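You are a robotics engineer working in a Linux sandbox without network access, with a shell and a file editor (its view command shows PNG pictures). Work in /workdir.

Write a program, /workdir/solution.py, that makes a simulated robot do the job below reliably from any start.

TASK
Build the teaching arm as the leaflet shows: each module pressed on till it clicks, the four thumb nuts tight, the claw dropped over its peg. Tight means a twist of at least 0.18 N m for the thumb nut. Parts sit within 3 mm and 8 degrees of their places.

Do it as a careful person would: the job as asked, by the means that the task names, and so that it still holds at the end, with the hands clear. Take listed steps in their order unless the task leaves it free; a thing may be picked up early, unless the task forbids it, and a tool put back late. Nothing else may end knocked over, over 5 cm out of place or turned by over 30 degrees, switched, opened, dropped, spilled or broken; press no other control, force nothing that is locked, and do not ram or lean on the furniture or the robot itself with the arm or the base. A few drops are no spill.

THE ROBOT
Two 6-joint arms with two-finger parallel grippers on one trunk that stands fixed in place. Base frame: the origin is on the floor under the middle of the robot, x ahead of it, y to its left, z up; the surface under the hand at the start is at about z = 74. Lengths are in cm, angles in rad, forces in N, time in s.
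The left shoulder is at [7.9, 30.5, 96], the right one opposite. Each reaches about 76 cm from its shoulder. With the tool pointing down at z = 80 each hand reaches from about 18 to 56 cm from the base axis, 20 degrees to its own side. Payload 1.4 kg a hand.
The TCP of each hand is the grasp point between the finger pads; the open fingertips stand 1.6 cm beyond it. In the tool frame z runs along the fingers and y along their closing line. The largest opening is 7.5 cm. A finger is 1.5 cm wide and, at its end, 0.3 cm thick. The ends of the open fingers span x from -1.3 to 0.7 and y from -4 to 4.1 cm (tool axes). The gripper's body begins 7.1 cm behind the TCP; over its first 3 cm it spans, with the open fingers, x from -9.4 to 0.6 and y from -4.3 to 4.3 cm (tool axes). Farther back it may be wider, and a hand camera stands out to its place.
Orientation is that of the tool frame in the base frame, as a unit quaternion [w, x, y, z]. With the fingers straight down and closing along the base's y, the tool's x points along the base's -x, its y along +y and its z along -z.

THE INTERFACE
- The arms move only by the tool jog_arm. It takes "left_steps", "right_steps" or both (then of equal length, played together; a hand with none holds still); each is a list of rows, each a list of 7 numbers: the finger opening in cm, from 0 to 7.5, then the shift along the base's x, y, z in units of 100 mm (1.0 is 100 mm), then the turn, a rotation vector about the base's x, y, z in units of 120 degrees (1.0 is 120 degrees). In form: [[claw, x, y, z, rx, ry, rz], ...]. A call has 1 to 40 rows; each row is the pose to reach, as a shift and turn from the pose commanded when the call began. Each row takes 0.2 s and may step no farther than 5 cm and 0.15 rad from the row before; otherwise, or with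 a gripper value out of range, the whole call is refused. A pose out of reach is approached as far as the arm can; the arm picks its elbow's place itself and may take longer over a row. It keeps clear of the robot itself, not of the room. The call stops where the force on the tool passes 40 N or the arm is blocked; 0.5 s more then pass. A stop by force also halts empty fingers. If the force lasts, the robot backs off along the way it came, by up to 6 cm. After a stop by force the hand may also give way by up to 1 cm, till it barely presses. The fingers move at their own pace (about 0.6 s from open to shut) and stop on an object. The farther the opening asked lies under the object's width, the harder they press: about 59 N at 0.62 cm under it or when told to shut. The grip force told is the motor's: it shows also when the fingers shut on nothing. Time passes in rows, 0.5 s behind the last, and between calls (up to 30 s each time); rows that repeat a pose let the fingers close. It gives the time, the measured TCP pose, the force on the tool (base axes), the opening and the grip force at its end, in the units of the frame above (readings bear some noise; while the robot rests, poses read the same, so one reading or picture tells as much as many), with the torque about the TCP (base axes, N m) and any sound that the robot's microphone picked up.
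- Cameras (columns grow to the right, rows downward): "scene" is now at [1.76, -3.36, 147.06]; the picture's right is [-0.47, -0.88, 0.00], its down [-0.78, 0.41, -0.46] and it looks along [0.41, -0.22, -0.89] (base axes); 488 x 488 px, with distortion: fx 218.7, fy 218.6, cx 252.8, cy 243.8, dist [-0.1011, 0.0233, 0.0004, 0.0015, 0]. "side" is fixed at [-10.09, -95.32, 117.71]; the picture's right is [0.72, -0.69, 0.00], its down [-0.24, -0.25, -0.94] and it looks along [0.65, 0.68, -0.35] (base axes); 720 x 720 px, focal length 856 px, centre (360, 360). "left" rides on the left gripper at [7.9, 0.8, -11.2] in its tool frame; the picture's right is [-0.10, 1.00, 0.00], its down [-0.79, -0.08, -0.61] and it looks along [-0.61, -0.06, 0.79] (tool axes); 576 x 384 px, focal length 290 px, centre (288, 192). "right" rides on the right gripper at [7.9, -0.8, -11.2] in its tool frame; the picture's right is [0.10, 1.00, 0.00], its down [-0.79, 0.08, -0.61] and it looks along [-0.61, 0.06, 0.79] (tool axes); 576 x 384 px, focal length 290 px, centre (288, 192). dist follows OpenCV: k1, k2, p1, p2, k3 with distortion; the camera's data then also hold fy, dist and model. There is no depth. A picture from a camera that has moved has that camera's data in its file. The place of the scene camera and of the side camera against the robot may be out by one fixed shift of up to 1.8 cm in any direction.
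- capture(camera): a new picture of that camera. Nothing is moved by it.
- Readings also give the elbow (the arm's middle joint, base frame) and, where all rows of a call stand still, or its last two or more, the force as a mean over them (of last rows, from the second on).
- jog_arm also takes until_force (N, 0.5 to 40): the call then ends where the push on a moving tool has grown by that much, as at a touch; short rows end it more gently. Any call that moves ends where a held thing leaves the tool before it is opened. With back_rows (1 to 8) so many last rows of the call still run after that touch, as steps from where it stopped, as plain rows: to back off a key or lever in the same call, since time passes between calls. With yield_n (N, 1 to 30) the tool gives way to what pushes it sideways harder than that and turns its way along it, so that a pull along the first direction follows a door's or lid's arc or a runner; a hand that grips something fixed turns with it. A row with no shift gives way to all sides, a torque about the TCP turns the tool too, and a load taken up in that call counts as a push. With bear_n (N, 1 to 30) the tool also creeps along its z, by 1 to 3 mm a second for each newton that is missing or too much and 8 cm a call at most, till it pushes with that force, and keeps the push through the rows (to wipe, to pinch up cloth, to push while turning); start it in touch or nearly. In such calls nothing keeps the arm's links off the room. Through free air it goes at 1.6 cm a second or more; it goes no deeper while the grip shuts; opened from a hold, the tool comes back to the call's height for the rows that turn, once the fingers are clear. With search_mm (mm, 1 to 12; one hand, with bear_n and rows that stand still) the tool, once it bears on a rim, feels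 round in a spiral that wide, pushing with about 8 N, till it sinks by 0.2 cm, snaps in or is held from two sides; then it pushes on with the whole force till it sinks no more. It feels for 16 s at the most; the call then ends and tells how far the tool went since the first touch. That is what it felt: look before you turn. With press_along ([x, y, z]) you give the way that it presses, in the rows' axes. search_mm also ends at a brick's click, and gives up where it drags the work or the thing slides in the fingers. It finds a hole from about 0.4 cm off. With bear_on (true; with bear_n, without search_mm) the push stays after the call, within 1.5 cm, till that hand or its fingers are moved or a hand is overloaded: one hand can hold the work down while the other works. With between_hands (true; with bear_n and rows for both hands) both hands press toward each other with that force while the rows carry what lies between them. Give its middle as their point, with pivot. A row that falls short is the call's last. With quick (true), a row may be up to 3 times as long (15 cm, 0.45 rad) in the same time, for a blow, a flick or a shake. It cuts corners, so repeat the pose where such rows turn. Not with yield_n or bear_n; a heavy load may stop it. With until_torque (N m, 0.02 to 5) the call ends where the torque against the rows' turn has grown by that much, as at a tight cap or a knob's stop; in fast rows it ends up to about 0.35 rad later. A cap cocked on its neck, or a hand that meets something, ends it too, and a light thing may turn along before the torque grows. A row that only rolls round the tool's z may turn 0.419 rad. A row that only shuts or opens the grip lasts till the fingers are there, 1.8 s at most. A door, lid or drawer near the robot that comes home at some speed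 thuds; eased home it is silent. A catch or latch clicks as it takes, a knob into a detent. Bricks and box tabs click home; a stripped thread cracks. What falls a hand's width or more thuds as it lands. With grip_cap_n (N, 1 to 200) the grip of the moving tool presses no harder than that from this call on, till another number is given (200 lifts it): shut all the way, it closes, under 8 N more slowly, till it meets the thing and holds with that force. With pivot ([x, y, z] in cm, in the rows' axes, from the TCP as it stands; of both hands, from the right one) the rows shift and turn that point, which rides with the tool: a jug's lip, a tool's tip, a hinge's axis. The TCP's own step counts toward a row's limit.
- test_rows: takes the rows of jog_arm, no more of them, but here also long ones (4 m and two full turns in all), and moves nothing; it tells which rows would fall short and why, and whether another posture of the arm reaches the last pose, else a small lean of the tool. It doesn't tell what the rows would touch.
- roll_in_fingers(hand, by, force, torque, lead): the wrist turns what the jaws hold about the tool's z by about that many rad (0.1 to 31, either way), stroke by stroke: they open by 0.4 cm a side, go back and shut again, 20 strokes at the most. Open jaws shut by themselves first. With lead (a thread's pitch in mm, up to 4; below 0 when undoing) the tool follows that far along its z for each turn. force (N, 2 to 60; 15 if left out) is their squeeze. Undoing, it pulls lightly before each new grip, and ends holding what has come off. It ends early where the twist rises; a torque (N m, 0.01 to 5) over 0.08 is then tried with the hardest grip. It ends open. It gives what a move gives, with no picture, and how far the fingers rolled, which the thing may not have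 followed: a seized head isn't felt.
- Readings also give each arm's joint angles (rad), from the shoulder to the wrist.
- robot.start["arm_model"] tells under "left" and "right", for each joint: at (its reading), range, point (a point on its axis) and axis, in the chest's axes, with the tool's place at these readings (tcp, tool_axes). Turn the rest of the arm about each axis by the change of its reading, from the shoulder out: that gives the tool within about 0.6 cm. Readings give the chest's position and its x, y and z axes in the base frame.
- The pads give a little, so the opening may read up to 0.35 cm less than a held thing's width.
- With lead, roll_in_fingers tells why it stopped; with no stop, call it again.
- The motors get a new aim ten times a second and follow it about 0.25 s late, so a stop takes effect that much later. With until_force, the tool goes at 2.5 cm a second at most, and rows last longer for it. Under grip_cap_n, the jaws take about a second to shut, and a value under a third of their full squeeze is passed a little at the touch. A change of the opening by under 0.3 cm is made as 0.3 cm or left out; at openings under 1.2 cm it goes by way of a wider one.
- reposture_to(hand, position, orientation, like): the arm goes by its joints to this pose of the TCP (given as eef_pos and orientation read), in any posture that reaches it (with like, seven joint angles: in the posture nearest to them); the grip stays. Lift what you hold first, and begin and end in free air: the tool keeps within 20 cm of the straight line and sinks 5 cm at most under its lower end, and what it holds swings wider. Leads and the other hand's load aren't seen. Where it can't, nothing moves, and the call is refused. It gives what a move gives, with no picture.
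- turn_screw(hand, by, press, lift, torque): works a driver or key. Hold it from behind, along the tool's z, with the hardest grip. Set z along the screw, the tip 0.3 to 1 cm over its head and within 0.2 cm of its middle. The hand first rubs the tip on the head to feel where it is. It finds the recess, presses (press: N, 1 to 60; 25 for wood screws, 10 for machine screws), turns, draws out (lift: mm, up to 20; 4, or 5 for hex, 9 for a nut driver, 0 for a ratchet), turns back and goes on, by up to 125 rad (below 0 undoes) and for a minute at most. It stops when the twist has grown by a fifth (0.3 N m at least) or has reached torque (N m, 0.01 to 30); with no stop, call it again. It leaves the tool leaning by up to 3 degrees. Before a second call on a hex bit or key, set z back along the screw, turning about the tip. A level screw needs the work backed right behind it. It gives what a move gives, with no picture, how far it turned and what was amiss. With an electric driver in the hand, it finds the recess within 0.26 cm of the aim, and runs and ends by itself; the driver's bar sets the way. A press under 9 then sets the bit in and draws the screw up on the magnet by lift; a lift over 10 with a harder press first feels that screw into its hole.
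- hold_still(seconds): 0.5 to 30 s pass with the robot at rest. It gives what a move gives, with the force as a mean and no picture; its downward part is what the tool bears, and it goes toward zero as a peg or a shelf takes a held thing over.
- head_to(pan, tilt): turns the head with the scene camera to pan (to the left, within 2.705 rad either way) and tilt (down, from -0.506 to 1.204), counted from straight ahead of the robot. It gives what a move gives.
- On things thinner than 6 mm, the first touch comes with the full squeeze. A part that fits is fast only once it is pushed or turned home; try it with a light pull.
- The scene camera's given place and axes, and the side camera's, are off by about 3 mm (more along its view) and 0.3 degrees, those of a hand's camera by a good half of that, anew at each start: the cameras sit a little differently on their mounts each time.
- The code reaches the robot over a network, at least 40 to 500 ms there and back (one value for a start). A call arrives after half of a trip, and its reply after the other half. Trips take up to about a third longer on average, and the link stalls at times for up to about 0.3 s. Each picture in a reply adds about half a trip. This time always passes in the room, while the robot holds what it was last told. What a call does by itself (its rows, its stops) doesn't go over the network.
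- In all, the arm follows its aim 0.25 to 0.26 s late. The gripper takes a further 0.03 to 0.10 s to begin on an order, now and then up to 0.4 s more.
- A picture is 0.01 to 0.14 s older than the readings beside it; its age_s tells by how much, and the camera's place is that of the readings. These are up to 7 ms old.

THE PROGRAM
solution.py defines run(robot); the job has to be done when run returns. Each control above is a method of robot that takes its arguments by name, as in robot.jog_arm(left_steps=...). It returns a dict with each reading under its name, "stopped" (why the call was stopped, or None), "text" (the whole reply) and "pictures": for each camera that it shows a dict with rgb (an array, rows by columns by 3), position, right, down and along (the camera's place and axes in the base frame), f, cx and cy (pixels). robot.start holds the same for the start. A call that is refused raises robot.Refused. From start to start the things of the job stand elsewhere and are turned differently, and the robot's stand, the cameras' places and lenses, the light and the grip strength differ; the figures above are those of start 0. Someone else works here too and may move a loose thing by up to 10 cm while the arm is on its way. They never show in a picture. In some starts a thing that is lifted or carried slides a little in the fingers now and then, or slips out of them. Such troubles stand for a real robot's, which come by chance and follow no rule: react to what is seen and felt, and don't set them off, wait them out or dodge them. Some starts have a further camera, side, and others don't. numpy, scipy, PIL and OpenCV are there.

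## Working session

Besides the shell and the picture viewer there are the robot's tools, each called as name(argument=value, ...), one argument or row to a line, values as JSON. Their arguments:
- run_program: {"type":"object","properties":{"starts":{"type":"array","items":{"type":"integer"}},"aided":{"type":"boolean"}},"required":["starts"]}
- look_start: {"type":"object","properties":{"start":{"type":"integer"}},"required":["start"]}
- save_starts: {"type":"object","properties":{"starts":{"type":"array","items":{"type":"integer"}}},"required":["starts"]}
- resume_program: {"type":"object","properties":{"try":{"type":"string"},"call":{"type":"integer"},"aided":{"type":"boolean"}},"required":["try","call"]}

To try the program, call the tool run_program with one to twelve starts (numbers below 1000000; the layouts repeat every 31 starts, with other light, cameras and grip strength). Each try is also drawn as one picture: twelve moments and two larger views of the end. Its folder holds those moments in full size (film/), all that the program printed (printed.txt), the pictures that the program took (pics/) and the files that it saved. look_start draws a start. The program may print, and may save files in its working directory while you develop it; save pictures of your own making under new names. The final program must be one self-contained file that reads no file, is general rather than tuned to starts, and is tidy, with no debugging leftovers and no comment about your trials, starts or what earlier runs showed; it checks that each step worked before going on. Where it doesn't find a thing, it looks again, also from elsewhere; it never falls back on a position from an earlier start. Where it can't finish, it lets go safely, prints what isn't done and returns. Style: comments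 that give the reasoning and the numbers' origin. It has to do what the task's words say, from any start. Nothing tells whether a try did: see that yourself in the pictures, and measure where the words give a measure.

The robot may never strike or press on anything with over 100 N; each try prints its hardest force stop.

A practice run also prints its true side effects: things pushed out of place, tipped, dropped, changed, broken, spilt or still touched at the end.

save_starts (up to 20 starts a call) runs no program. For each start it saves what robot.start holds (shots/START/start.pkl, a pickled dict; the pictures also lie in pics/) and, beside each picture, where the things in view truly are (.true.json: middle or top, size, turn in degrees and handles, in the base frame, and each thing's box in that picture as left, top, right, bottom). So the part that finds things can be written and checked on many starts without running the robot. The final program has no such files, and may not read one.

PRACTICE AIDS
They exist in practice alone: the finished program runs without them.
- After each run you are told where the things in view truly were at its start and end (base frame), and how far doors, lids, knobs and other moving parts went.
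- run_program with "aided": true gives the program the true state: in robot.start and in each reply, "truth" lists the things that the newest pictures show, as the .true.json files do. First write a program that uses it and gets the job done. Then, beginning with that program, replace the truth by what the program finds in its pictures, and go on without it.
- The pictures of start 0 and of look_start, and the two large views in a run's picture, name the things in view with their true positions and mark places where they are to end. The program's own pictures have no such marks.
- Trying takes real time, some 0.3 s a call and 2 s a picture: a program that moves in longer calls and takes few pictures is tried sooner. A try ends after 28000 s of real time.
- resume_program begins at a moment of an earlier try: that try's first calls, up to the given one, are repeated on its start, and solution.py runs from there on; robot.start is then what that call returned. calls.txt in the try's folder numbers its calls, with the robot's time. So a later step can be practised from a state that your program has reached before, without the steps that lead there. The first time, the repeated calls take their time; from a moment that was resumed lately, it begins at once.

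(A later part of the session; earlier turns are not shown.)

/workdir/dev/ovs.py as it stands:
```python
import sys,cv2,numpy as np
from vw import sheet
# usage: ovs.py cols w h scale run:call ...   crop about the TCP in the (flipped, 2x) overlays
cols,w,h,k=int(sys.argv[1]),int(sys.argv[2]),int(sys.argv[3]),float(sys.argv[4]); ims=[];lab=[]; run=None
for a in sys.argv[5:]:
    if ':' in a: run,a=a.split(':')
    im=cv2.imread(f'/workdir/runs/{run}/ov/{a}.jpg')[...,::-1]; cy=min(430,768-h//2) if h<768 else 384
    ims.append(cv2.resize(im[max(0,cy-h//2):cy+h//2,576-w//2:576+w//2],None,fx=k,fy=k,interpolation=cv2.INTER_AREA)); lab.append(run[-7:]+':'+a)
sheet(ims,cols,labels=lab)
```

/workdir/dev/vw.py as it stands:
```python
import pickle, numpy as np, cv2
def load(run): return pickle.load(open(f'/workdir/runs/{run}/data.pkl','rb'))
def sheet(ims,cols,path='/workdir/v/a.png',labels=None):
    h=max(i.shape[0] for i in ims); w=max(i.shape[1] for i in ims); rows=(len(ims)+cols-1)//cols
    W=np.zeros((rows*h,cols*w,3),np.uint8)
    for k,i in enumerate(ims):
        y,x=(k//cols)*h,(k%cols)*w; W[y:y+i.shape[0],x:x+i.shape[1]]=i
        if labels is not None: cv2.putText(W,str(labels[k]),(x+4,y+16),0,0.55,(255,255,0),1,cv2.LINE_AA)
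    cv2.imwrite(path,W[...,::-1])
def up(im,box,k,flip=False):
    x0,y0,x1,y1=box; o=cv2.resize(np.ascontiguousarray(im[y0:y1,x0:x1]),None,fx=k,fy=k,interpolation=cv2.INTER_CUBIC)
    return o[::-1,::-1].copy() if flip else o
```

run_program(
  starts=[2001,2032,2063,2094,2125,2156,2000,2031,1993,2010,1985,1991],
)

```text
start 2001: the program ran to its end; ended at 100 s after 48 calls; force stops 0; side effects: none; picture: runs/031_start2001/film.png
truly, at the start (base frame, cm): arm base middle [55.6, -2.7, 77.2], turned -87.0 degrees; battery pack middle [41.6, -12.6, 74.9], turned -53.0 degrees; spacer middle [49.2, 40.5, 76.7], turned -85.0 degrees; spacer middle [49.6, 35.5, 76.7], turned -85.0 degrees; spacer middle [50.0, 30.5, 76.7], turned -85.0 degrees; spacer middle [50.4, 25.5, 76.7], turned -85.0 degrees; deck plate middle [60.5, 18.9, 75.7], turned -107.0 degrees; claw middle [67.5, -33.3, 75.1], turned -86.0 degrees; control board middle [47.0, -21.0, 75.2], turned -69.0 degrees; radio module middle [44.1, -27.2, 75.0], turned -116.0 degrees; base servo middle [45.1, 8.4, 76.6], turned -83.0 degrees; thumb nut middle [43.6, 40.0, 75.4], turned -85.0 degrees; thumb nut middle [44.0, 35.1, 75.4], turned -85.0 degrees; thumb nut middle [44.4, 30.1, 75.4], turned -85.0 degrees; thumb nut middle [44.8, 25.1, 75.4], turned -85.0 degrees; turret disc middle [57.3, -19.6, 75.1], turned -98.0 degrees
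truly, at the end (base frame, cm): arm base middle [55.6, -2.7, 77.2], turned -87.0 degrees; battery pack middle [41.6, -12.6, 74.9], turned -53.0 degrees; spacer middle [49.2, 40.5, 76.7], turned -85.0 degrees; spacer middle [49.6, 35.5, 76.7], turned -85.0 degrees; spacer middle [50.0, 30.5, 76.7], turned -85.0 degrees; spacer middle [50.4, 25.5, 76.7], turned -85.0 degrees; deck plate middle [60.5, 18.9, 75.7], turned -107.0 degrees; claw middle [67.5, -33.3, 75.1], turned -86.0 degrees; control board middle [47.0, -21.0, 75.2], turned -69.0 degrees; radio module middle [44.1, -27.2, 75.0], turned -116.0 degrees; base servo middle [45.1, 8.4, 76.6], turned -83.0 degrees; thumb nut middle [43.6, 40.0, 75.4], turned -85.0 degrees; thumb nut middle [44.0, 35.1, 75.4], turned -85.0 degrees; thumb nut middle [44.4, 30.1, 75.4], turned -85.0 degrees; thumb nut middle [44.8, 25.1, 75.4], turned -85.0 degrees; turret disc middle [57.3, -19.6, 75.1], turned -98.0 degrees
elbow left 90 53 9 z 1.57 cost 3.1 ok gap 3.14
head SETBACK the fingers met something 0.0 cm wide
head SETBACK the head is not where it was

start 2032: the program ran to its end; ended at 63 s after 34 calls; force stops 0; side effects: none; picture: runs/031_start2032/film.png
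truly, at the start (base frame, cm): arm base middle [55.6, -2.7, 77.2], turned -87.0 degrees; battery pack middle [41.6, -12.6, 74.9], turned -53.0 degrees; spacer middle [49.2, 40.5, 76.7], turned -85.0 degrees; spacer middle [49.6, 35.5, 76.7], turned -85.0 degrees; spacer middle [50.0, 30.5, 76.7], turned -85.0 degrees; spacer middle [50.4, 25.5, 76.7], turned -85.0 degrees; deck plate middle [60.5, 18.9, 75.7], turned -107.0 degrees; claw middle [67.5, -33.3, 75.1], turned -86.0 degrees; control board middle [47.0, -21.0, 75.2], turned -69.0 degrees; radio module middle [44.1, -27.2, 75.0], turned -116.0 degrees; base servo middle [45.1, 8.4, 76.6], turned -83.0 degrees; thumb nut middle [43.6, 40.0, 75.4], turned -85.0 degrees; thumb nut middle [44.0, 35.1, 75.4], turned -85.0 degrees; thumb nut middle [44.4, 30.1, 75.4], turned -85.0 degrees; thumb nut middle [44.8, 25.1, 75.4], turned -85.0 degrees; turret disc middle [57.3, -19.6, 75.1], turned -98.0 degrees
truly, at the end (base frame, cm): arm base middle [55.6, -2.7, 77.2], turned -87.0 degrees; battery pack middle [41.6, -12.6, 74.9], turned -53.0 degrees; spacer middle [49.2, 40.5, 76.7], turned -85.0 degrees; spacer middle [49.6, 35.5, 76.7], turned -85.0 degrees; spacer middle [50.0, 30.5, 76.7], turned -85.0 degrees; spacer middle [50.4, 25.5, 76.7], turned -85.0 degrees; deck plate middle [60.5, 18.9, 75.7], turned -107.0 degrees; claw middle [67.5, -33.3, 75.1], turned -86.0 degrees; control board middle [47.0, -21.0, 75.2], turned -69.0 degrees; radio module middle [44.1, -27.2, 75.0], turned -116.0 degrees; base servo middle [45.1, 8.4, 76.6], turned -83.0 degrees; thumb nut middle [43.6, 40.0, 75.4], turned -85.0 degrees; thumb nut middle [44.0, 35.1, 75.4], turned -85.0 degrees; thumb nut middle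 [44.4, 30.1, 75.4], turned -85.0 degrees; thumb nut middle [44.8, 25.1, 75.4], turned -85.0 degrees; turret disc middle [57.3, -19.6, 75.1], turned -98.0 degrees
head SETBACK the fingers met something 0.0 cm wide
head SETBACK it lies elsewhere than thought
head SETBACK the arm cannot reach that far

start 2063: the program ran to its end; ended at 109 s after 52 calls; force stops 0; side effects: none; picture: runs/031_start2063/film.png
truly, at the start (base frame, cm): arm base middle [55.6, -2.7, 77.2], turned -87.0 degrees; battery pack middle [41.6, -12.6, 74.9], turned -53.0 degrees; spacer middle [49.2, 40.5, 76.7], turned -85.0 degrees; spacer middle [49.6, 35.5, 76.7], turned -85.0 degrees; spacer middle [50.0, 30.5, 76.7], turned -85.0 degrees; spacer middle [50.4, 25.5, 76.7], turned -85.0 degrees; deck plate middle [60.5, 18.9, 75.7], turned -107.0 degrees; claw middle [67.5, -33.3, 75.1], turned -86.0 degrees; control board middle [47.0, -21.0, 75.2], turned -69.0 degrees; radio module middle [44.1, -27.2, 75.0], turned -116.0 degrees; base servo middle [45.1, 8.4, 76.6], turned -83.0 degrees; thumb nut middle [43.6, 40.0, 75.4], turned -85.0 degrees; thumb nut middle [44.0, 35.1, 75.4], turned -85.0 degrees; thumb nut middle [44.4, 30.1, 75.4], turned -85.0 degrees; thumb nut middle [44.8, 25.1, 75.4], turned -85.0 degrees; turret disc middle [57.3, -19.6, 75.1], turned -98.0 degrees
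truly, at the end (base frame, cm): arm base middle [55.6, -2.7, 77.2], turned -87.0 degrees; battery pack middle [41.6, -12.6, 74.9], turned -53.0 degrees; spacer middle [49.2, 40.5, 76.7], turned -85.0 degrees; spacer middle [49.6, 35.5, 76.7], turned -85.0 degrees; spacer middle [50.0, 30.5, 76.7], turned -85.0 degrees; spacer middle [50.4, 25.5, 76.7], turned -85.0 degrees; deck plate middle [60.5, 18.9, 75.7], turned -107.0 degrees; claw middle [67.5, -33.3, 75.1], turned -86.0 degrees; control board middle [47.0, -21.0, 75.2], turned -69.0 degrees; radio module middle [44.1, -27.2, 75.0], turned -116.0 degrees; base servo middle [45.1, 8.4, 76.6], turned -83.0 degrees; thumb nut middle [43.6, 40.0, 75.4], turned -85.0 degrees; thumb nut middle [44.0, 35.1, 75.4], turned -85.0 degrees; thumb nut middle [44.4, 30.1, 75.4], turned -85.0 degrees; thumb nut middle [44.8, 25.1, 75.4], turned -85.0 degrees; turret disc middle [57.3, -19.6, 75.1], turned -98.0 degrees
elbow left 90 53 9 z 1.57 cost 3.1 ok gap 3.11
head left 90 53 27 z 1.60 cost 6.4 ok gap 2.06

start 2094: the program ran to its end; ended at 112 s after 53 calls; force stops 0; side effects: none; picture: runs/031_start2094/film.png
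truly, at the start (base frame, cm): arm base middle [55.6, -2.7, 77.2], turned -87.0 degrees; battery pack middle [41.6, -12.6, 74.9], turned -53.0 degrees; spacer middle [49.2, 40.5, 76.7], turned -85.0 degrees; spacer middle [49.6, 35.5, 76.7], turned -85.0 degrees; spacer middle [50.0, 30.5, 76.7], turned -85.0 degrees; spacer middle [50.4, 25.5, 76.7], turned -85.0 degrees; deck plate middle [60.5, 18.9, 75.7], turned -107.0 degrees; claw middle [67.5, -33.3, 75.1], turned -86.0 degrees; control board middle [47.0, -21.0, 75.2], turned -69.0 degrees; radio module middle [44.1, -27.2, 75.0], turned -116.0 degrees; base servo middle [45.1, 8.4, 76.6], turned -83.0 degrees; thumb nut middle [43.6, 40.0, 75.4], turned -85.0 degrees; thumb nut middle [44.0, 35.1, 75.4], turned -85.0 degrees; thumb nut middle [44.4, 30.1, 75.4], turned -85.0 degrees; thumb nut middle [44.8, 25.1, 75.4], turned -85.0 degrees; turret disc middle [57.3, -19.6, 75.1], turned -98.0 degrees
truly, at the end (base frame, cm): arm base middle [55.6, -2.7, 77.2], turned -87.0 degrees; battery pack middle [41.6, -12.6, 74.9], turned -53.0 degrees; spacer middle [49.2, 40.5, 76.7], turned -85.0 degrees; spacer middle [49.6, 35.5, 76.7], turned -85.0 degrees; spacer middle [50.0, 30.5, 76.7], turned -85.0 degrees; spacer middle [50.4, 25.5, 76.7], turned -85.0 degrees; deck plate middle [60.5, 18.9, 75.7], turned -107.0 degrees; claw middle [67.5, -33.3, 75.1], turned -86.0 degrees; control board middle [47.0, -21.0, 75.2], turned -69.0 degrees; radio module middle [44.1, -27.2, 75.0], turned -116.0 degrees; base servo middle [45.1, 8.4, 76.6], turned -83.0 degrees; thumb nut middle [43.6, 40.0, 75.4], turned -85.0 degrees; thumb nut middle [44.0, 35.1, 75.4], turned -85.0 degrees; thumb nut middle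 [44.4, 30.1, 75.4], turned -85.0 degrees; thumb nut middle [44.8, 25.1, 75.4], turned -85.0 degrees; turret disc middle [57.3, -19.6, 75.1], turned -98.0 degrees
elbow left 90 53 9 z 1.57 cost 3.1 ok gap 3.15
head left 90 53 27 z 1.60 cost 6.4 ok gap 2.69

start 2125: the program ran to its end; ended at 97 s after 50 calls; force stops 0; side effects: none; picture: runs/031_start2125/film.png
truly, at the start (base frame, cm): arm base middle [55.6, -2.7, 77.2], turned -87.0 degrees; battery pack middle [41.6, -12.6, 74.9], turned -53.0 degrees; spacer middle [49.2, 40.5, 76.7], turned -85.0 degrees; spacer middle [49.6, 35.5, 76.7], turned -85.0 degrees; spacer middle [50.0, 30.5, 76.7], turned -85.0 degrees; spacer middle [50.4, 25.5, 76.7], turned -85.0 degrees; deck plate middle [60.5, 18.9, 75.7], turned -107.0 degrees; claw middle [67.5, -33.3, 75.1], turned -86.0 degrees; control board middle [47.0, -21.0, 75.2], turned -69.0 degrees; radio module middle [44.1, -27.2, 75.0], turned -116.0 degrees; base servo middle [45.1, 8.4, 76.6], turned -83.0 degrees; thumb nut middle [43.6, 40.0, 75.4], turned -85.0 degrees; thumb nut middle [44.0, 35.1, 75.4], turned -85.0 degrees; thumb nut middle [44.4, 30.1, 75.4], turned -85.0 degrees; thumb nut middle [44.8, 25.1, 75.4], turned -85.0 degrees; turret disc middle [57.3, -19.6, 75.1], turned -98.0 degrees
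truly, at the end (base frame, cm): arm base middle [55.6, -2.7, 77.2], turned -87.0 degrees; battery pack middle [41.6, -12.6, 74.9], turned -53.0 degrees; spacer middle [49.2, 40.5, 76.7], turned -85.0 degrees; spacer middle [49.6, 35.5, 76.7], turned -85.0 degrees; spacer middle [50.0, 30.5, 76.7], turned -85.0 degrees; spacer middle [50.4, 25.5, 76.7], turned -85.0 degrees; deck plate middle [60.5, 18.9, 75.7], turned -107.0 degrees; claw middle [67.5, -33.3, 75.1], turned -86.0 degrees; control board middle [47.0, -21.0, 75.2], turned -69.0 degrees; radio module middle [44.1, -27.2, 75.0], turned -116.0 degrees; base servo middle [45.1, 8.4, 76.6], turned -83.0 degrees; thumb nut middle [43.6, 40.0, 75.4], turned -85.0 degrees; thumb nut middle [44.0, 35.1, 75.4], turned -85.0 degrees; thumb nut middle [44.4, 30.1, 75.4], turned -85.0 degrees; thumb nut middle [44.8, 25.1, 75.4], turned -85.0 degrees; turret disc middle [57.3, -19.6, 75.1], turned -98.0 degrees
elbow left 90 53 9 z 1.57 cost 3.1 ok gap 3.11
head SETBACK the fingers met something 0.0 cm wide
head SETBACK the head is not where it was

start 2156: the program ran to its end; ended at 84 s after 46 calls; force stops 0; side effects: none; picture: runs/031_start2156/film.png
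truly, at the start (base frame, cm): arm base middle [55.6, -2.7, 77.2], turned -87.0 degrees; battery pack middle [41.6, -12.6, 74.9], turned -53.0 degrees; spacer middle [49.2, 40.5, 76.7], turned -85.0 degrees; spacer middle [49.6, 35.5, 76.7], turned -85.0 degrees; spacer middle [50.0, 30.5, 76.7], turned -85.0 degrees; spacer middle [50.4, 25.5, 76.7], turned -85.0 degrees; deck plate middle [60.5, 18.9, 75.7], turned -107.0 degrees; claw middle [67.5, -33.3, 75.1], turned -86.0 degrees; control board middle [47.0, -21.0, 75.2], turned -69.0 degrees; radio module middle [44.1, -27.2, 75.0], turned -116.0 degrees; base servo middle [45.1, 8.4, 76.6], turned -83.0 degrees; thumb nut middle [43.6, 40.0, 75.4], turned -85.0 degrees; thumb nut middle [44.0, 35.1, 75.4], turned -85.0 degrees; thumb nut middle [44.4, 30.1, 75.4], turned -85.0 degrees; thumb nut middle [44.8, 25.1, 75.4], turned -85.0 degrees; turret disc middle [57.3, -19.6, 75.1], turned -98.0 degrees
truly, at the end (base frame, cm): arm base middle [55.6, -2.7, 77.2], turned -87.0 degrees; battery pack middle [41.6, -12.6, 74.9], turned -53.0 degrees; spacer middle [49.2, 40.5, 76.7], turned -85.0 degrees; spacer middle [49.6, 35.5, 76.7], turned -85.0 degrees; spacer middle [50.0, 30.5, 76.7], turned -85.0 degrees; spacer middle [50.4, 25.5, 76.7], turned -85.0 degrees; deck plate middle [60.5, 18.9, 75.7], turned -107.0 degrees; claw middle [67.5, -33.3, 75.1], turned -86.0 degrees; control board middle [47.0, -21.0, 75.2], turned -69.0 degrees; radio module middle [44.1, -27.2, 75.0], turned -116.0 degrees; base servo middle [45.1, 8.4, 76.6], turned -83.0 degrees; thumb nut middle [43.6, 40.0, 75.4], turned -85.0 degrees; thumb nut middle [44.0, 35.1, 75.4], turned -85.0 degrees; thumb nut middle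 [44.4, 30.1, 75.4], turned -85.0 degrees; thumb nut middle [44.8, 25.1, 75.4], turned -85.0 degrees; turret disc middle [57.3, -19.6, 75.1], turned -98.0 degrees
elbow left 90 53 9 z 1.57 cost 3.1 ok gap 3.14
head SETBACK the fingers met something 0.0 cm wide
head SETBACK it lies elsewhere than thought

start 2000: the program ran to its end; ended at 30 s after 21 calls; force stops 0; side effects: none; picture: runs/031_start2000/film.png
truly, at the start (base frame, cm): arm base middle [58.8, -0.5, 77.2], turned -90.0 degrees; battery pack middle [44.0, -9.1, 74.9], turned -94.0 degrees; spacer middle [53.9, 36.6, 76.7], turned -113.0 degrees; spacer middle [52.0, 32.0, 76.7], turned -113.0 degrees; spacer middle [50.0, 27.4, 76.7], turned -113.0 degrees; spacer middle [48.1, 22.8, 76.7], turned -113.0 degrees; deck plate middle [64.0, 22.2, 75.7], turned -87.0 degrees; claw middle [68.1, -32.1, 75.1], turned -105.0 degrees; control board middle [37.6, -22.0, 75.2], turned -135.0 degrees; radio module middle [52.7, -40.8, 75.0], turned -65.0 degrees; base servo middle [41.3, 13.9, 76.6], turned -82.0 degrees; thumb nut middle [48.8, 38.8, 75.4], turned -113.0 degrees; thumb nut middle [46.8, 34.2, 75.4], turned -113.0 degrees; thumb nut middle [44.9, 29.6, 75.4], turned -113.0 degrees; thumb nut middle [42.9, 25.0, 75.4], turned -113.0 degrees; turret disc middle [54.7, -18.9, 75.1], turned -70.0 degrees
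truly, at the end (base frame, cm): arm base middle [58.8, -0.5, 77.2], turned -90.0 degrees; battery pack middle [44.0, -9.1, 74.9], turned -94.0 degrees; spacer middle [53.9, 36.6, 76.7], turned -113.0 degrees; spacer middle [52.0, 32.0, 76.7], turned -113.0 degrees; spacer middle [50.0, 27.4, 76.7], turned -113.0 degrees; spacer middle [48.1, 22.8, 76.7], turned -113.0 degrees; deck plate middle [64.0, 22.2, 75.7], turned -87.0 degrees; claw middle [68.1, -32.1, 75.1], turned -105.0 degrees; control board middle [37.6, -22.0, 75.2], turned -135.0 degrees; radio module middle [52.7, -40.8, 75.0], turned -65.0 degrees; base servo middle [41.3, 13.9, 76.6], turned -82.0 degrees; thumb nut middle [48.8, 38.8, 75.4], turned -113.0 degrees; thumb nut middle [46.8, 34.2, 75.4], turned -113.0 degrees; thumb nut middle [44.9, 29.6, 75.4], turned -113.0 degrees; thumb nut middle [42.9, 25.0, 75.4], turned -113.0 degrees; turret disc middle [54.7, -18.9, 75.1], turned -70.0 degrees

start 2031: the program ran to its end; ended at 24 s after 21 calls; force stops 0; side effects: none; picture: runs/031_start2031/film.png
truly, at the start (base frame, cm): arm base middle [58.8, -0.5, 77.2], turned -90.0 degrees; battery pack middle [44.0, -9.1, 74.9], turned -94.0 degrees; spacer middle [53.9, 36.6, 76.7], turned -113.0 degrees; spacer middle [52.0, 32.0, 76.7], turned -113.0 degrees; spacer middle [50.0, 27.4, 76.7], turned -113.0 degrees; spacer middle [48.1, 22.8, 76.7], turned -113.0 degrees; deck plate middle [64.0, 22.2, 75.7], turned -87.0 degrees; claw middle [68.1, -32.1, 75.1], turned -105.0 degrees; control board middle [37.6, -22.0, 75.2], turned -135.0 degrees; radio module middle [52.7, -40.8, 75.0], turned -65.0 degrees; base servo middle [41.3, 13.9, 76.6], turned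 -82.0 degrees; thumb nut middle [48.8, 38.8, 75.4], turned -113.0 degrees; thumb nut middle [46.8, 34.2, 75.4], turned -113.0 degrees; thumb nut middle [44.9, 29.6, 75.4], turned -113.0 degrees; thumb nut middle [42.9, 25.0, 75.4], turned -113.0 degrees; turret disc middle [54.7, -18.9, 75.1], turned -70.0 degrees
truly, at the end (base frame, cm): arm base middle [58.8, -0.5, 77.2], turned -90.0 degrees; battery pack middle [44.0, -9.1, 74.9], turned -94.0 degrees; spacer middle [53.9, 36.6, 76.7], turned -113.0 degrees; spacer middle [52.0, 32.0, 76.7], turned -113.0 degrees; spacer middle [50.0, 27.4, 76.7], turned -113.0 degrees; spacer middle [48.1, 22.8, 76.7], turned -113.0 degrees; deck plate middle [64.0, 22.2, 75.7], turned -87.0 degrees; claw middle [68.1, -32.1, 75.1], turned -105.0 degrees; control board middle [37.6, -22.0, 75.2], turned -135.0 degrees; radio module middle [52.7, -40.8, 75.0], turned -65.0 degrees; base servo middle [41.3, 13.9, 76.6], turned -82.0 degrees; thumb nut middle [48.8, 38.8, 75.4], turned -113.0 degrees; thumb nut middle [46.8, 34.2, 75.4], turned -113.0 degrees; thumb nut middle [44.9, 29.6, 75.4], turned -113.0 degrees; thumb nut middle [42.9, 25.0, 75.4], turned -113.0 degrees; turret disc middle [54.7, -18.9, 75.1], turned -70.0 degrees

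start 1993: the program ran to its end; ended at 93 s after 51 calls; force stops 0; side effects: none; picture: runs/031_start1993/film.png
truly, at the start (base frame, cm): arm base middle [51.3, -7.3, 77.2], turned -108.0 degrees; battery pack middle [43.9, -25.6, 74.9], turned -84.0 degrees; spacer middle [47.7, 33.8, 76.7], turned -78.0 degrees; spacer middle [48.8, 28.9, 76.7], turned -78.0 degrees; spacer middle [49.9, 24.0, 76.7], turned -78.0 degrees; spacer middle [51.0, 19.1, 76.7], turned -78.0 degrees; deck plate middle [62.0, 16.2, 75.7], turned -88.0 degrees; claw middle [69.3, -39.8, 75.1], turned -75.0 degrees; control board middle [46.6, -35.9, 75.2], turned -75.0 degrees; radio module middle [45.4, -42.2, 75.0], turned -60.0 degrees; base servo middle [43.2, 11.1, 76.6], turned -64.0 degrees; thumb nut middle [42.3, 32.6, 75.4], turned -78.0 degrees; thumb nut middle [43.3, 27.7, 75.4], turned -78.0 degrees; thumb nut middle [44.4, 22.8, 75.4], turned -78.0 degrees; thumb nut middle [45.5, 17.9, 75.4], turned -78.0 degrees; turret disc middle [55.1, -25.0, 75.1], turned -101.0 degrees
truly, at the end (base frame, cm): arm base middle [51.3, -7.3, 77.2], turned -108.0 degrees; battery pack middle [43.9, -25.6, 74.9], turned -84.0 degrees; spacer middle [47.7, 33.8, 76.7], turned -78.0 degrees; spacer middle [48.8, 28.9, 76.7], turned -78.0 degrees; spacer middle [49.9, 24.0, 76.7], turned -78.0 degrees; spacer middle [51.0, 19.1, 76.7], turned -78.0 degrees; deck plate middle [62.0, 16.2, 75.7], turned -88.0 degrees; claw middle [69.3, -39.8, 75.1], turned -75.0 degrees; control board middle [46.6, -35.9, 75.2], turned -75.0 degrees; radio module middle [45.4, -42.2, 75.0], turned -60.0 degrees; base servo middle [43.2, 11.1, 76.6], turned -64.0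 degrees; thumb nut middle [42.3, 32.6, 75.4], turned -78.0 degrees; thumb nut middle [43.3, 27.7, 75.4], turned -78.0 degrees; thumb nut middle [44.4, 22.8, 75.4], turned -78.0 degrees; thumb nut middle [45.5, 17.9, 75.4], turned -78.0 degrees; turret disc middle [55.1, -25.0, 75.1], turned -101.0 degrees
elbow left 90 53 -27 z 1.57 cost 5.0 ok gap 3.64
head left 90 53 -18 z 1.60 cost 3.7 ok gap 2.65

start 2010: the program ran to its end; ended at 65 s after 38 calls; force stops 0; side effects: none; picture: runs/031_start2010/film.png
truly, at the start (base frame, cm): arm base middle [52.0, -6.3, 77.2], turned -84.0 degrees; battery pack middle [39.9, -26.8, 74.9], turned -69.0 degrees; spacer middle [47.7, 34.3, 76.7], turned -94.0 degrees; spacer middle [47.3, 29.3, 76.7], turned -94.0 degrees; spacer middle [46.9, 24.3, 76.7], turned -94.0 degrees; spacer middle [46.5, 19.4, 76.7], turned -94.0 degrees; deck plate middle [58.2, 15.5, 75.7], turned -103.0 degrees; claw middle [72.5, -35.1, 75.1], turned -128.0 degrees; control board middle [46.0, -29.2, 75.2], turned -90.0 degrees; radio module middle [47.3, -39.8, 75.0], turned -91.0 degrees; base servo middle [48.3, 12.0, 76.6], turned -82.0 degrees; thumb nut middle [42.1, 34.7, 75.4], turned -94.0 degrees; thumb nut middle [41.7, 29.8, 75.4], turned -94.0 degrees; thumb nut middle [41.3, 24.8, 75.4], turned -94.0 degrees; thumb nut middle [40.9, 19.8, 75.4], turned -94.0 degrees; turret disc middle [53.0, -26.1, 75.1], turned -114.0 degrees
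truly, at the end (base frame, cm): arm base middle [52.0, -6.3, 77.2], turned -84.0 degrees; battery pack middle [39.9, -26.8, 74.9], turned -69.0 degrees; spacer middle [47.7, 34.3, 76.7], turned -94.0 degrees; spacer middle [47.3, 29.3, 76.7], turned -94.0 degrees; spacer middle [46.9, 24.3, 76.7], turned -94.0 degrees; spacer middle [46.5, 19.4, 76.7], turned -94.0 degrees; deck plate middle [58.2, 15.5, 75.7], turned -103.0 degrees; claw middle [39.4, -8.7, 75.1], turned -33.0 degrees; control board middle [46.0, -29.2, 75.2], turned -90.0 degrees; radio module middle [47.3, -39.8, 75.0], turned -91.0 degrees; base servo middle [48.3, 12.0, 76.6], turned -82.0 degrees; thumb nut middle [42.1, 34.7, 75.4], turned -94.0 degrees; thumb nut middle [41.7, 29.8, 75.4], turned -94.0 degrees; thumb nut middle [41.3, 24.8, 75.4], turned -94.0 degrees; thumb nut middle [40.9, 19.8, 75.4], turned -94.0 degrees; turret disc middle [53.0, -26.1, 75.1], turned -114.0 degrees
claw right 90 53 27 z 2.34 cost 4.6 ok gap 2.87

start 1985: the program ran to its end; ended at 30 s after 20 calls; force stops 0; side effects: none; picture: runs/031_start1985/film.png
truly, at the start (base frame, cm): arm base middle [51.8, -12.6, 77.2], turned -80.0 degrees; battery pack middle [44.2, -31.9, 74.9], turned -84.0 degrees; spacer middle [51.6, 29.0, 76.7], turned -95.0 degrees; spacer middle [51.1, 24.1, 76.7], turned -95.0 degrees; spacer middle [50.6, 19.1, 76.7], turned -95.0 degrees; spacer middle [50.2, 14.1, 76.7], turned -95.0 degrees; deck plate middle [72.3, 11.4, 75.7], turned -119.0 degrees; claw middle [68.5, -45.8, 75.1], turned -79.0 degrees; control board middle [49.6, -32.8, 75.2], turned -87.0 degrees; radio module middle [41.3, -46.8, 75.0], turned -68.0 degrees; base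 servo middle [60.5, 8.6, 76.6], turned -76.0 degrees; thumb nut middle [46.0, 29.6, 75.4], turned -95.0 degrees; thumb nut middle [45.5, 24.6, 75.4], turned -95.0 degrees; thumb nut middle [45.1, 19.6, 75.4], turned -95.0 degrees; thumb nut middle [44.6, 14.6, 75.4], turned -95.0 degrees; turret disc middle [60.6, -29.0, 75.1], turned -90.0 degrees
truly, at the end (base frame, cm): arm base middle [51.8, -12.6, 77.2], turned -80.0 degrees; battery pack middle [44.2, -31.9, 74.9], turned -84.0 degrees; spacer middle [51.6, 29.0, 76.7], turned -95.0 degrees; spacer middle [51.1, 24.1, 76.7], turned -95.0 degrees; spacer middle [50.6, 19.1, 76.7], turned -95.0 degrees; spacer middle [50.2, 14.1, 76.7], turned -95.0 degrees; deck plate middle [72.3, 11.4, 75.7], turned -119.0 degrees; claw middle [68.5, -45.8, 75.1], turned -79.0 degrees; control board middle [49.6, -32.8, 75.2], turned -87.0 degrees; radio module middle [41.3, -46.8, 75.0], turned -68.0 degrees; base servo middle [60.5, 8.6, 76.6], turned -76.0 degrees; thumb nut middle [46.0, 29.6, 75.4], turned -95.0 degrees; thumb nut middle [45.5, 24.6, 75.4], turned -95.0 degrees; thumb nut middle [45.1, 19.6, 75.4], turned -95.0 degrees; thumb nut middle [44.6, 14.6, 75.4], turned -95.0 degrees; turret disc middle [60.6, -29.0, 75.1], turned -90.0 degrees

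start 1991: the program ran to its end; ended at 112 s after 55 calls; force stops 0; side effects: none; picture: runs/031_start1991/film.png
truly, at the start (base frame, cm): arm base middle [48.5, -6.5, 77.2], turned -98.0 degrees; battery pack middle [41.5, -25.1, 74.9], turned -75.0 degrees; spacer middle [51.4, 33.4, 76.7], turned -90.0 degrees; spacer middle [51.3, 28.4, 76.7], turned -90.0 degrees; spacer middle [51.3, 23.4, 76.7], turned -90.0 degrees; spacer middle [51.3, 18.4, 76.7], turned -90.0 degrees; deck plate middle [60.7, 15.4, 75.7], turned -91.0 degrees; claw middle [74.5, -35.5, 75.1], turned -101.0 degrees; control board middle [46.4, -33.5, 75.2], turned -89.0 degrees; radio module middle [52.3, -40.0, 75.0], turned -103.0 degrees; base servo middle [47.9, 10.5, 76.6], turned -101.0 degrees; thumb nut middle [45.8, 33.5, 75.4], turned -90.0 degrees; thumb nut middle [45.7, 28.5, 75.4], turned -90.0 degrees; thumb nut middle [45.7, 23.5, 75.4], turned -90.0 degrees; thumb nut middle [45.7, 18.5, 75.4], turned -90.0 degrees; turret disc middle [55.5, -23.5, 75.1], turned -74.0 degrees
truly, at the end (base frame, cm): arm base middle [48.5, -6.5, 77.2], turned -98.0 degrees; battery pack middle [41.5, -25.1, 74.9], turned -75.0 degrees; spacer middle [51.4, 33.4, 76.7], turned -90.0 degrees; spacer middle [51.3, 28.4, 76.7], turned -90.0 degrees; spacer middle [51.3, 23.4, 76.7], turned -90.0 degrees; spacer middle [51.3, 18.4, 76.7], turned -90.0 degrees; deck plate middle [60.7, 15.4, 75.7], turned -91.0 degrees; claw middle [33.4, 13.9, 75.1], turned -30.0 degrees; control board middle [46.4, -33.5, 75.2], turned -89.0 degrees; radio module middle [52.3, -40.0, 75.0], turned -103.0 degrees; base servo middle [47.9, 10.5, 76.6], turned -101.0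 degrees; thumb nut middle [45.8, 33.5, 75.4], turned -90.0 degrees; thumb nut middle [45.7, 28.5, 75.4], turned -90.0 degrees; thumb nut middle [45.7, 23.5, 75.4], turned -90.0 degrees; thumb nut middle [45.7, 18.5, 75.4], turned -90.0 degrees; turret disc middle [55.5, -23.5, 75.1], turned -74.0 degrees
claw right 90 53 0 z 2.34 cost 1.8 ok gap 2.87
```

```bash
cd /workdir; for f in runs/02[4-8]*/log.txt runs/03*/log.txt; do awk -v f=$f '/=====/{p=0} /===== (stopover )?(head)/{p=1; l=$0} p&&/gripped/{split(l,a,"====="); print substr(f,6,14), substr(a[2],1,36), "|", $4,$5; p=0}' $f; done | sort -k2,6 | awk '{print}' | cut -c1-90 | awk '$0!~/ (0|180|360) [0-9-]+ cost/' | head -70; grep -h -A12 "stopover head" runs/031_start2063/log.txt runs/031_start2094/log.txt runs/031_start2001/log.txt | grep -v look | cut -c1-140
```

```text
026_start72/lo  head left 90 35 cost 1.0 5.1 4.1 | 2.6 50.5
028_start126/l  head left 90 35 cost 1.0 5.1 4.1 | 2.6 59.6
028_start139/l  head left 90 35 cost 1.1 5.1 4.1 | 2.6 59.9
026_start65/lo  head left 90 40 cost 1.3 5.1 4.1 | 2.59 54.6
028_start130/l  head left 90 40 cost 1.2 5.1 4.1 | 2.6 53.0
028_start132/l  head left 90 40 cost 1.1 5.1 4.1 | 2.59 50.9
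028_start154/l  head left 90 40 cost 1.2 5.1 4.1 | 2.59 51.7
030_start185/l  head left 90 40 cost 1.2 5.1 4.1 | 2.59 51.8
028_start128/l  head left 90 45 cost 1.6 5.1 4.1 | 2.6 53.2
028_start138/l  head left 90 45 cost 1.6 5.1 4.1 | 2.62 51.0
028_start145/l  head left 90 45 cost 1.4 5.1 4.1 | 2.6 55.2
028_start150/l  head left 90 45 cost 1.8 5.1 4.1 | 2.59 59.5
030_start159/l  head left 90 45 cost 1.6 5.1 4.1 | 2.6 53.3
030_start169/l  head left 90 45 cost 1.6 5.1 4.1 | 2.59 51.0
030_start175/l  head left 90 45 cost 2.0 5.1 4.1 | 2.61 60.4
030_start181/l  head left 90 45 cost 1.8 5.1 4.1 | 2.59 59.2
030_start182/l  head left 90 45 cost 2.1 5.1 4.1 | 2.6 55.5
026_start69/lo  head left 90 50 cost 2.0 5.1 4.1 | 2.62 51.2
026_start78/lo  head left 90 50 cost 1.7 5.1 4.1 | 2.62 52.3
026_start85/lo  head left 90 50 cost 2.3 5.1 4.1 | 2.62 56.0
028_start129/l  head left 90 50 cost 1.9 5.1 4.1 | 2.6 52.2
028_start136/l  head left 90 50 cost 2.1 5.1 4.1 | 2.6 51.5
030_start162/l  head left 90 50 cost 1.9 5.1 4.1 | 2.61 50.6
030_start171/l  head left 90 50 cost 1.7 5.1 4.1 | 2.61 52.2
030_start178/l  head left 90 50 cost 2.7 5.1 4.1 | 2.59 55.7
026_start62/lo  head right 90 20 cost 0.6 5.1 4.1 | 2.59 59.2
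026_start63/lo  head right 90 25 cost 0.7 5.1 4.1 | 2.6 57.4
030_start156/l  head right 90 25 cost 0.7 5.1 4.1 | 2.6 57.8
026_start63/lo  stopover head left 360 53 9 cost 3. | 2.53 58.0
030_start156/l  stopover head left 360 53 9 cost 3. | 2.52 57.7
026_start62/lo  stopover head left 360 57 0 cost in | 2.48 59.3
031_start1993/  stopover head left 90 53 -18 z 1.60 | 2.65 53.6
031_start2001/  stopover head left 90 53 27 z 1.60  | 0.0 38.0
031_start2032/  stopover head left 90 53 18 z 1.60  | 0.0 38.1
031_start2063/  stopover head left 90 53 27 z 1.60  | 2.06 53.7
031_start2094/  stopover head left 90 53 27 z 1.60  | 2.69 53.9
031_start2125/  stopover head left 90 53 18 z 1.60  | 0.0 37.3
031_start2156/  stopover head left 90 53 27 z 1.60  | 0.0 41.5
026_start71/lo  stopover head left 90 55 -18 cost i | 2.57 53.8
030_start164/l  stopover head left 90 55 -18 cost i | 2.64 53.4
026_start79/lo  stopover head left 90 57 18 cost in | 2.58 54.5
028_start141/l  stopover head left 90 57 18 cost in | 2.07 53.5
028_start141/l  stopover head left 90 57 9 cost inf | 2.07 53.9
030_start172/l  stopover head left 90 57 18 cost in | 0.0 39.9
[37 67s] ===== stopover head left 90 53 27 z 1.60 cost 6.4
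[39 75s]   approach (3.68 -0.43 -2.95|0.3 -0.1 -0.7) moved (0.04 -0.03 -0.00|0.0 -0.0 0.1)
[41 77s]   approach (1.65 -0.09 -1.35|-0.3 0.3 0.5) moved (0.05 -0.05 -0.01|0.0 -0.0 0.2)
[42 81s]   gripped 2.06 53.7 [-0.9  0.   0.6] (0.28 0.05 0.28|-0.1 -0.6 0.4)
[44 83s]   lifted (-0.34 -0.00 0.18|-0.0 0.3 -0.0) 0.67 2.06
[47 101s]    SLID (-0.12 0.00 0.19|0.1 0.4 -0.0) 0.5625639441175859 0.6693012681557969
[49 105s]   down -0.1 [-1.5  0.6  2.8] 2.0
[50 106s]   down -0.4 [-1.6  0.4  5.4] 2.0
--
[37 69s] ===== stopover head left 90 53 27 z 1.60 cost 6.4
[39 77s]   approach (3.74 -0.23 -2.90|0.3 -0.2 -0.2) moved (0.01 -0.01 -0.00|0.0 -0.0 0.2)
[41 79s]   approach (1.63 -0.14 -1.61|-0.1 0.4 0.2) moved (0.04 -0.03 -0.01|0.0 -0.0 0.4)
[42 84s]   gripped 2.69 53.9 [-10.2   0.5   3.5] (0.00 0.11 0.02|-0.2 -0.2 0.2)
[44 85s]   lifted (-0.24 0.01 0.27|-0.0 0.1 0.1) 0.68 2.69
[49 106s]   down -0.1 [ 0.9 -0.2  3. ] 2.4
[50 108s]   down -0.4 [ 0.  -0.5  3.8] 2.4
[51 109s]   down -0.7 [-1.9  0.6  7.4] 2.4
--
[36 70s] ===== stopover head left 90 53 27 z 1.60 cost 6.4
[38 79s]   approach (3.83 -0.32 -2.90|0.2 -0.4 -0.4) moved (0.04 -0.03 -0.00|0.0 -0.0 0.1)
[40 81s]   approach (1.59 -0.05 -1.48|0.2 0.4 0.5) moved (0.04 -0.02 -0.01|0.0 -0.0 0.3)
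[41 86s]   gripped 0.0 38.0 [-1.1  0.7  1.6] (-0.14 0.08 -0.19|-0.0 -0.2 0.5)
[42 90s] SETBACK the fingers met something 0.0 cm wide
[42 90s] ===== stopover head left 90 53 27 z 1.60 cost 6.4
[44 92s]    guess head 0.25 [77.81 27.68 74.06] 0 -112
[44 92s]    find head []
[44 92s] SETBACK the head is not where it was
[44 92s] SEEK head [76.65 26.73 74.03]
[46 97s]    guess head 0.4 [80.67 27.69 74.14] 0 -123
[46 97s]    find head [(0, 18.7), (1, 14.8), (2, 17.4), (3, 15.7), (4, 11.9), (5, 14.1)]
[46 97s]    guess head 0.84 [82.89 27.97 74.03] 0 99
```

```bash
cd /workdir/dev; ls ../runs/031_start2063/ov | tr '\n' ' '; python ovs.py 3 400 400 1.3 031_start2063:41 44 47 031_start2094:41 44 48
```

```text
10.jpg 13.jpg 15.jpg 17.jpg 19.jpg 2.jpg 21.jpg 24.jpg 26.jpg 29.jpg 31.jpg 37.jpg 39.jpg 4.jpg 41.jpg 44.jpg 47.jpg 52.jpg 6.jpg 8.jpg [ WARN:0@0.034] global loadsave.cpp:275 findDecoder imread_('/workdir/runs/031_start2094/ov/48.jpg'): can't open/read file: check file path/integrity
Traceback (most recent call last):
  File "/workdir/dev/ovs.py", line 7, in <module>
    im=cv2.imread(f'/workdir/runs/{run}/ov/{a}.jpg')[...,::-1]; cy=min(430,768-h//2) if h<768 else 384
       ~~~~~~~~~~~~~~~~~~~~~~~~~~~~~~~~~~~~~~~~~~~~~^^^^^^^^^^
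TypeError: 'NoneType' object is not subscriptable
```

View /workdir/v/a.png

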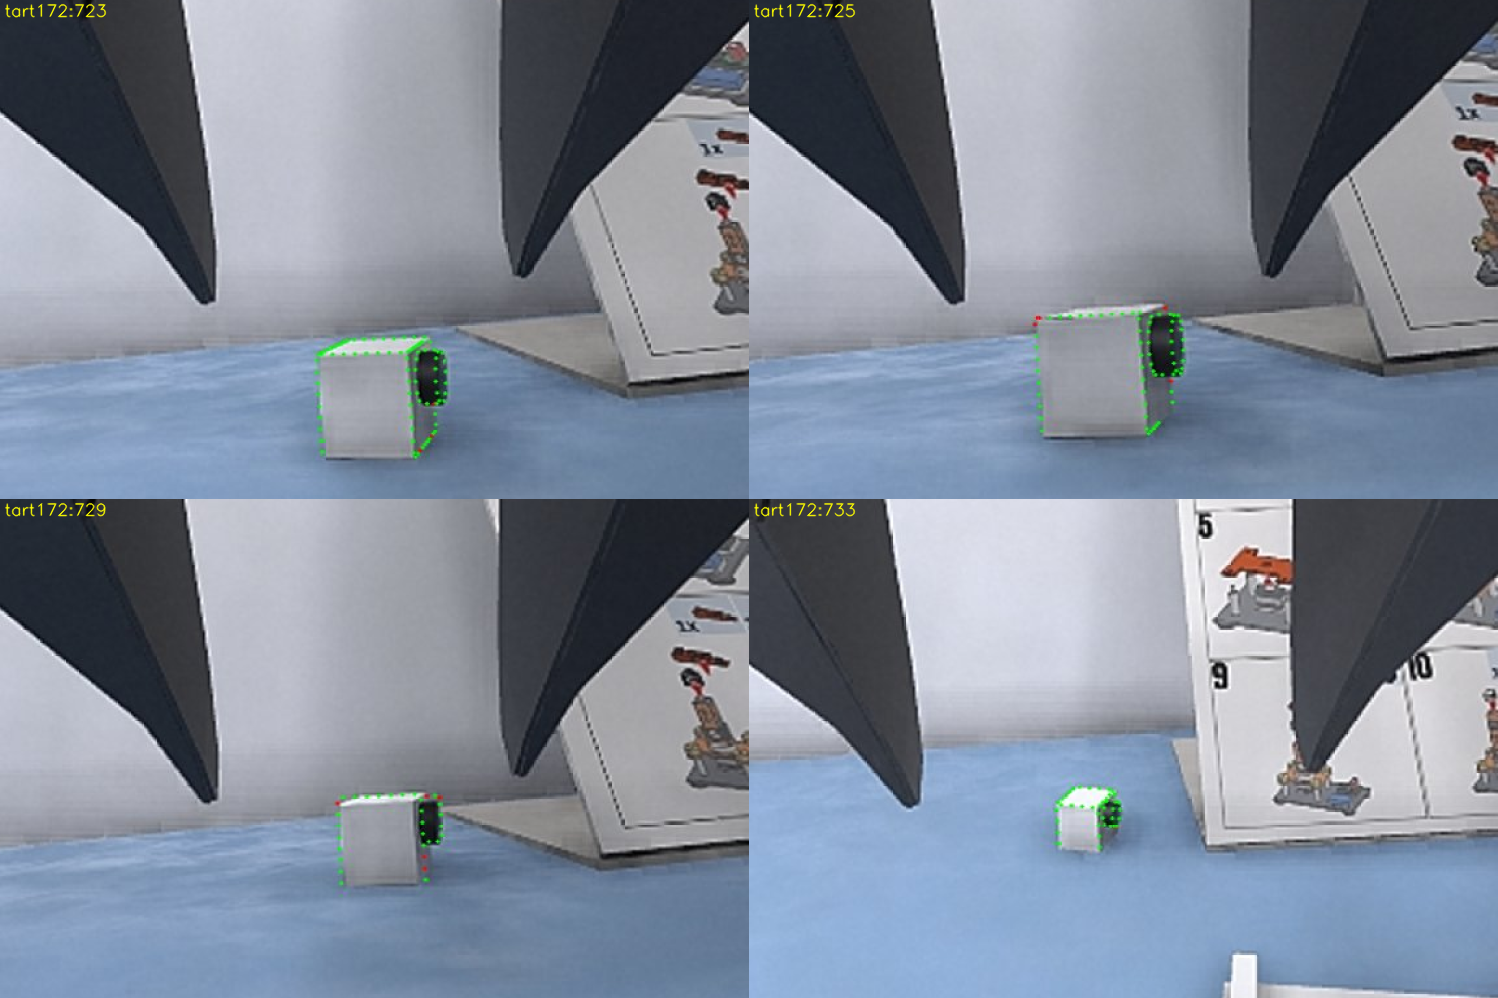

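```bash
cd /workdir/dev; python ovs.py 3 400 400 1.2 031_start2063:41 44 47 031_start2094:41 44 47
```

```text
(no output)
```

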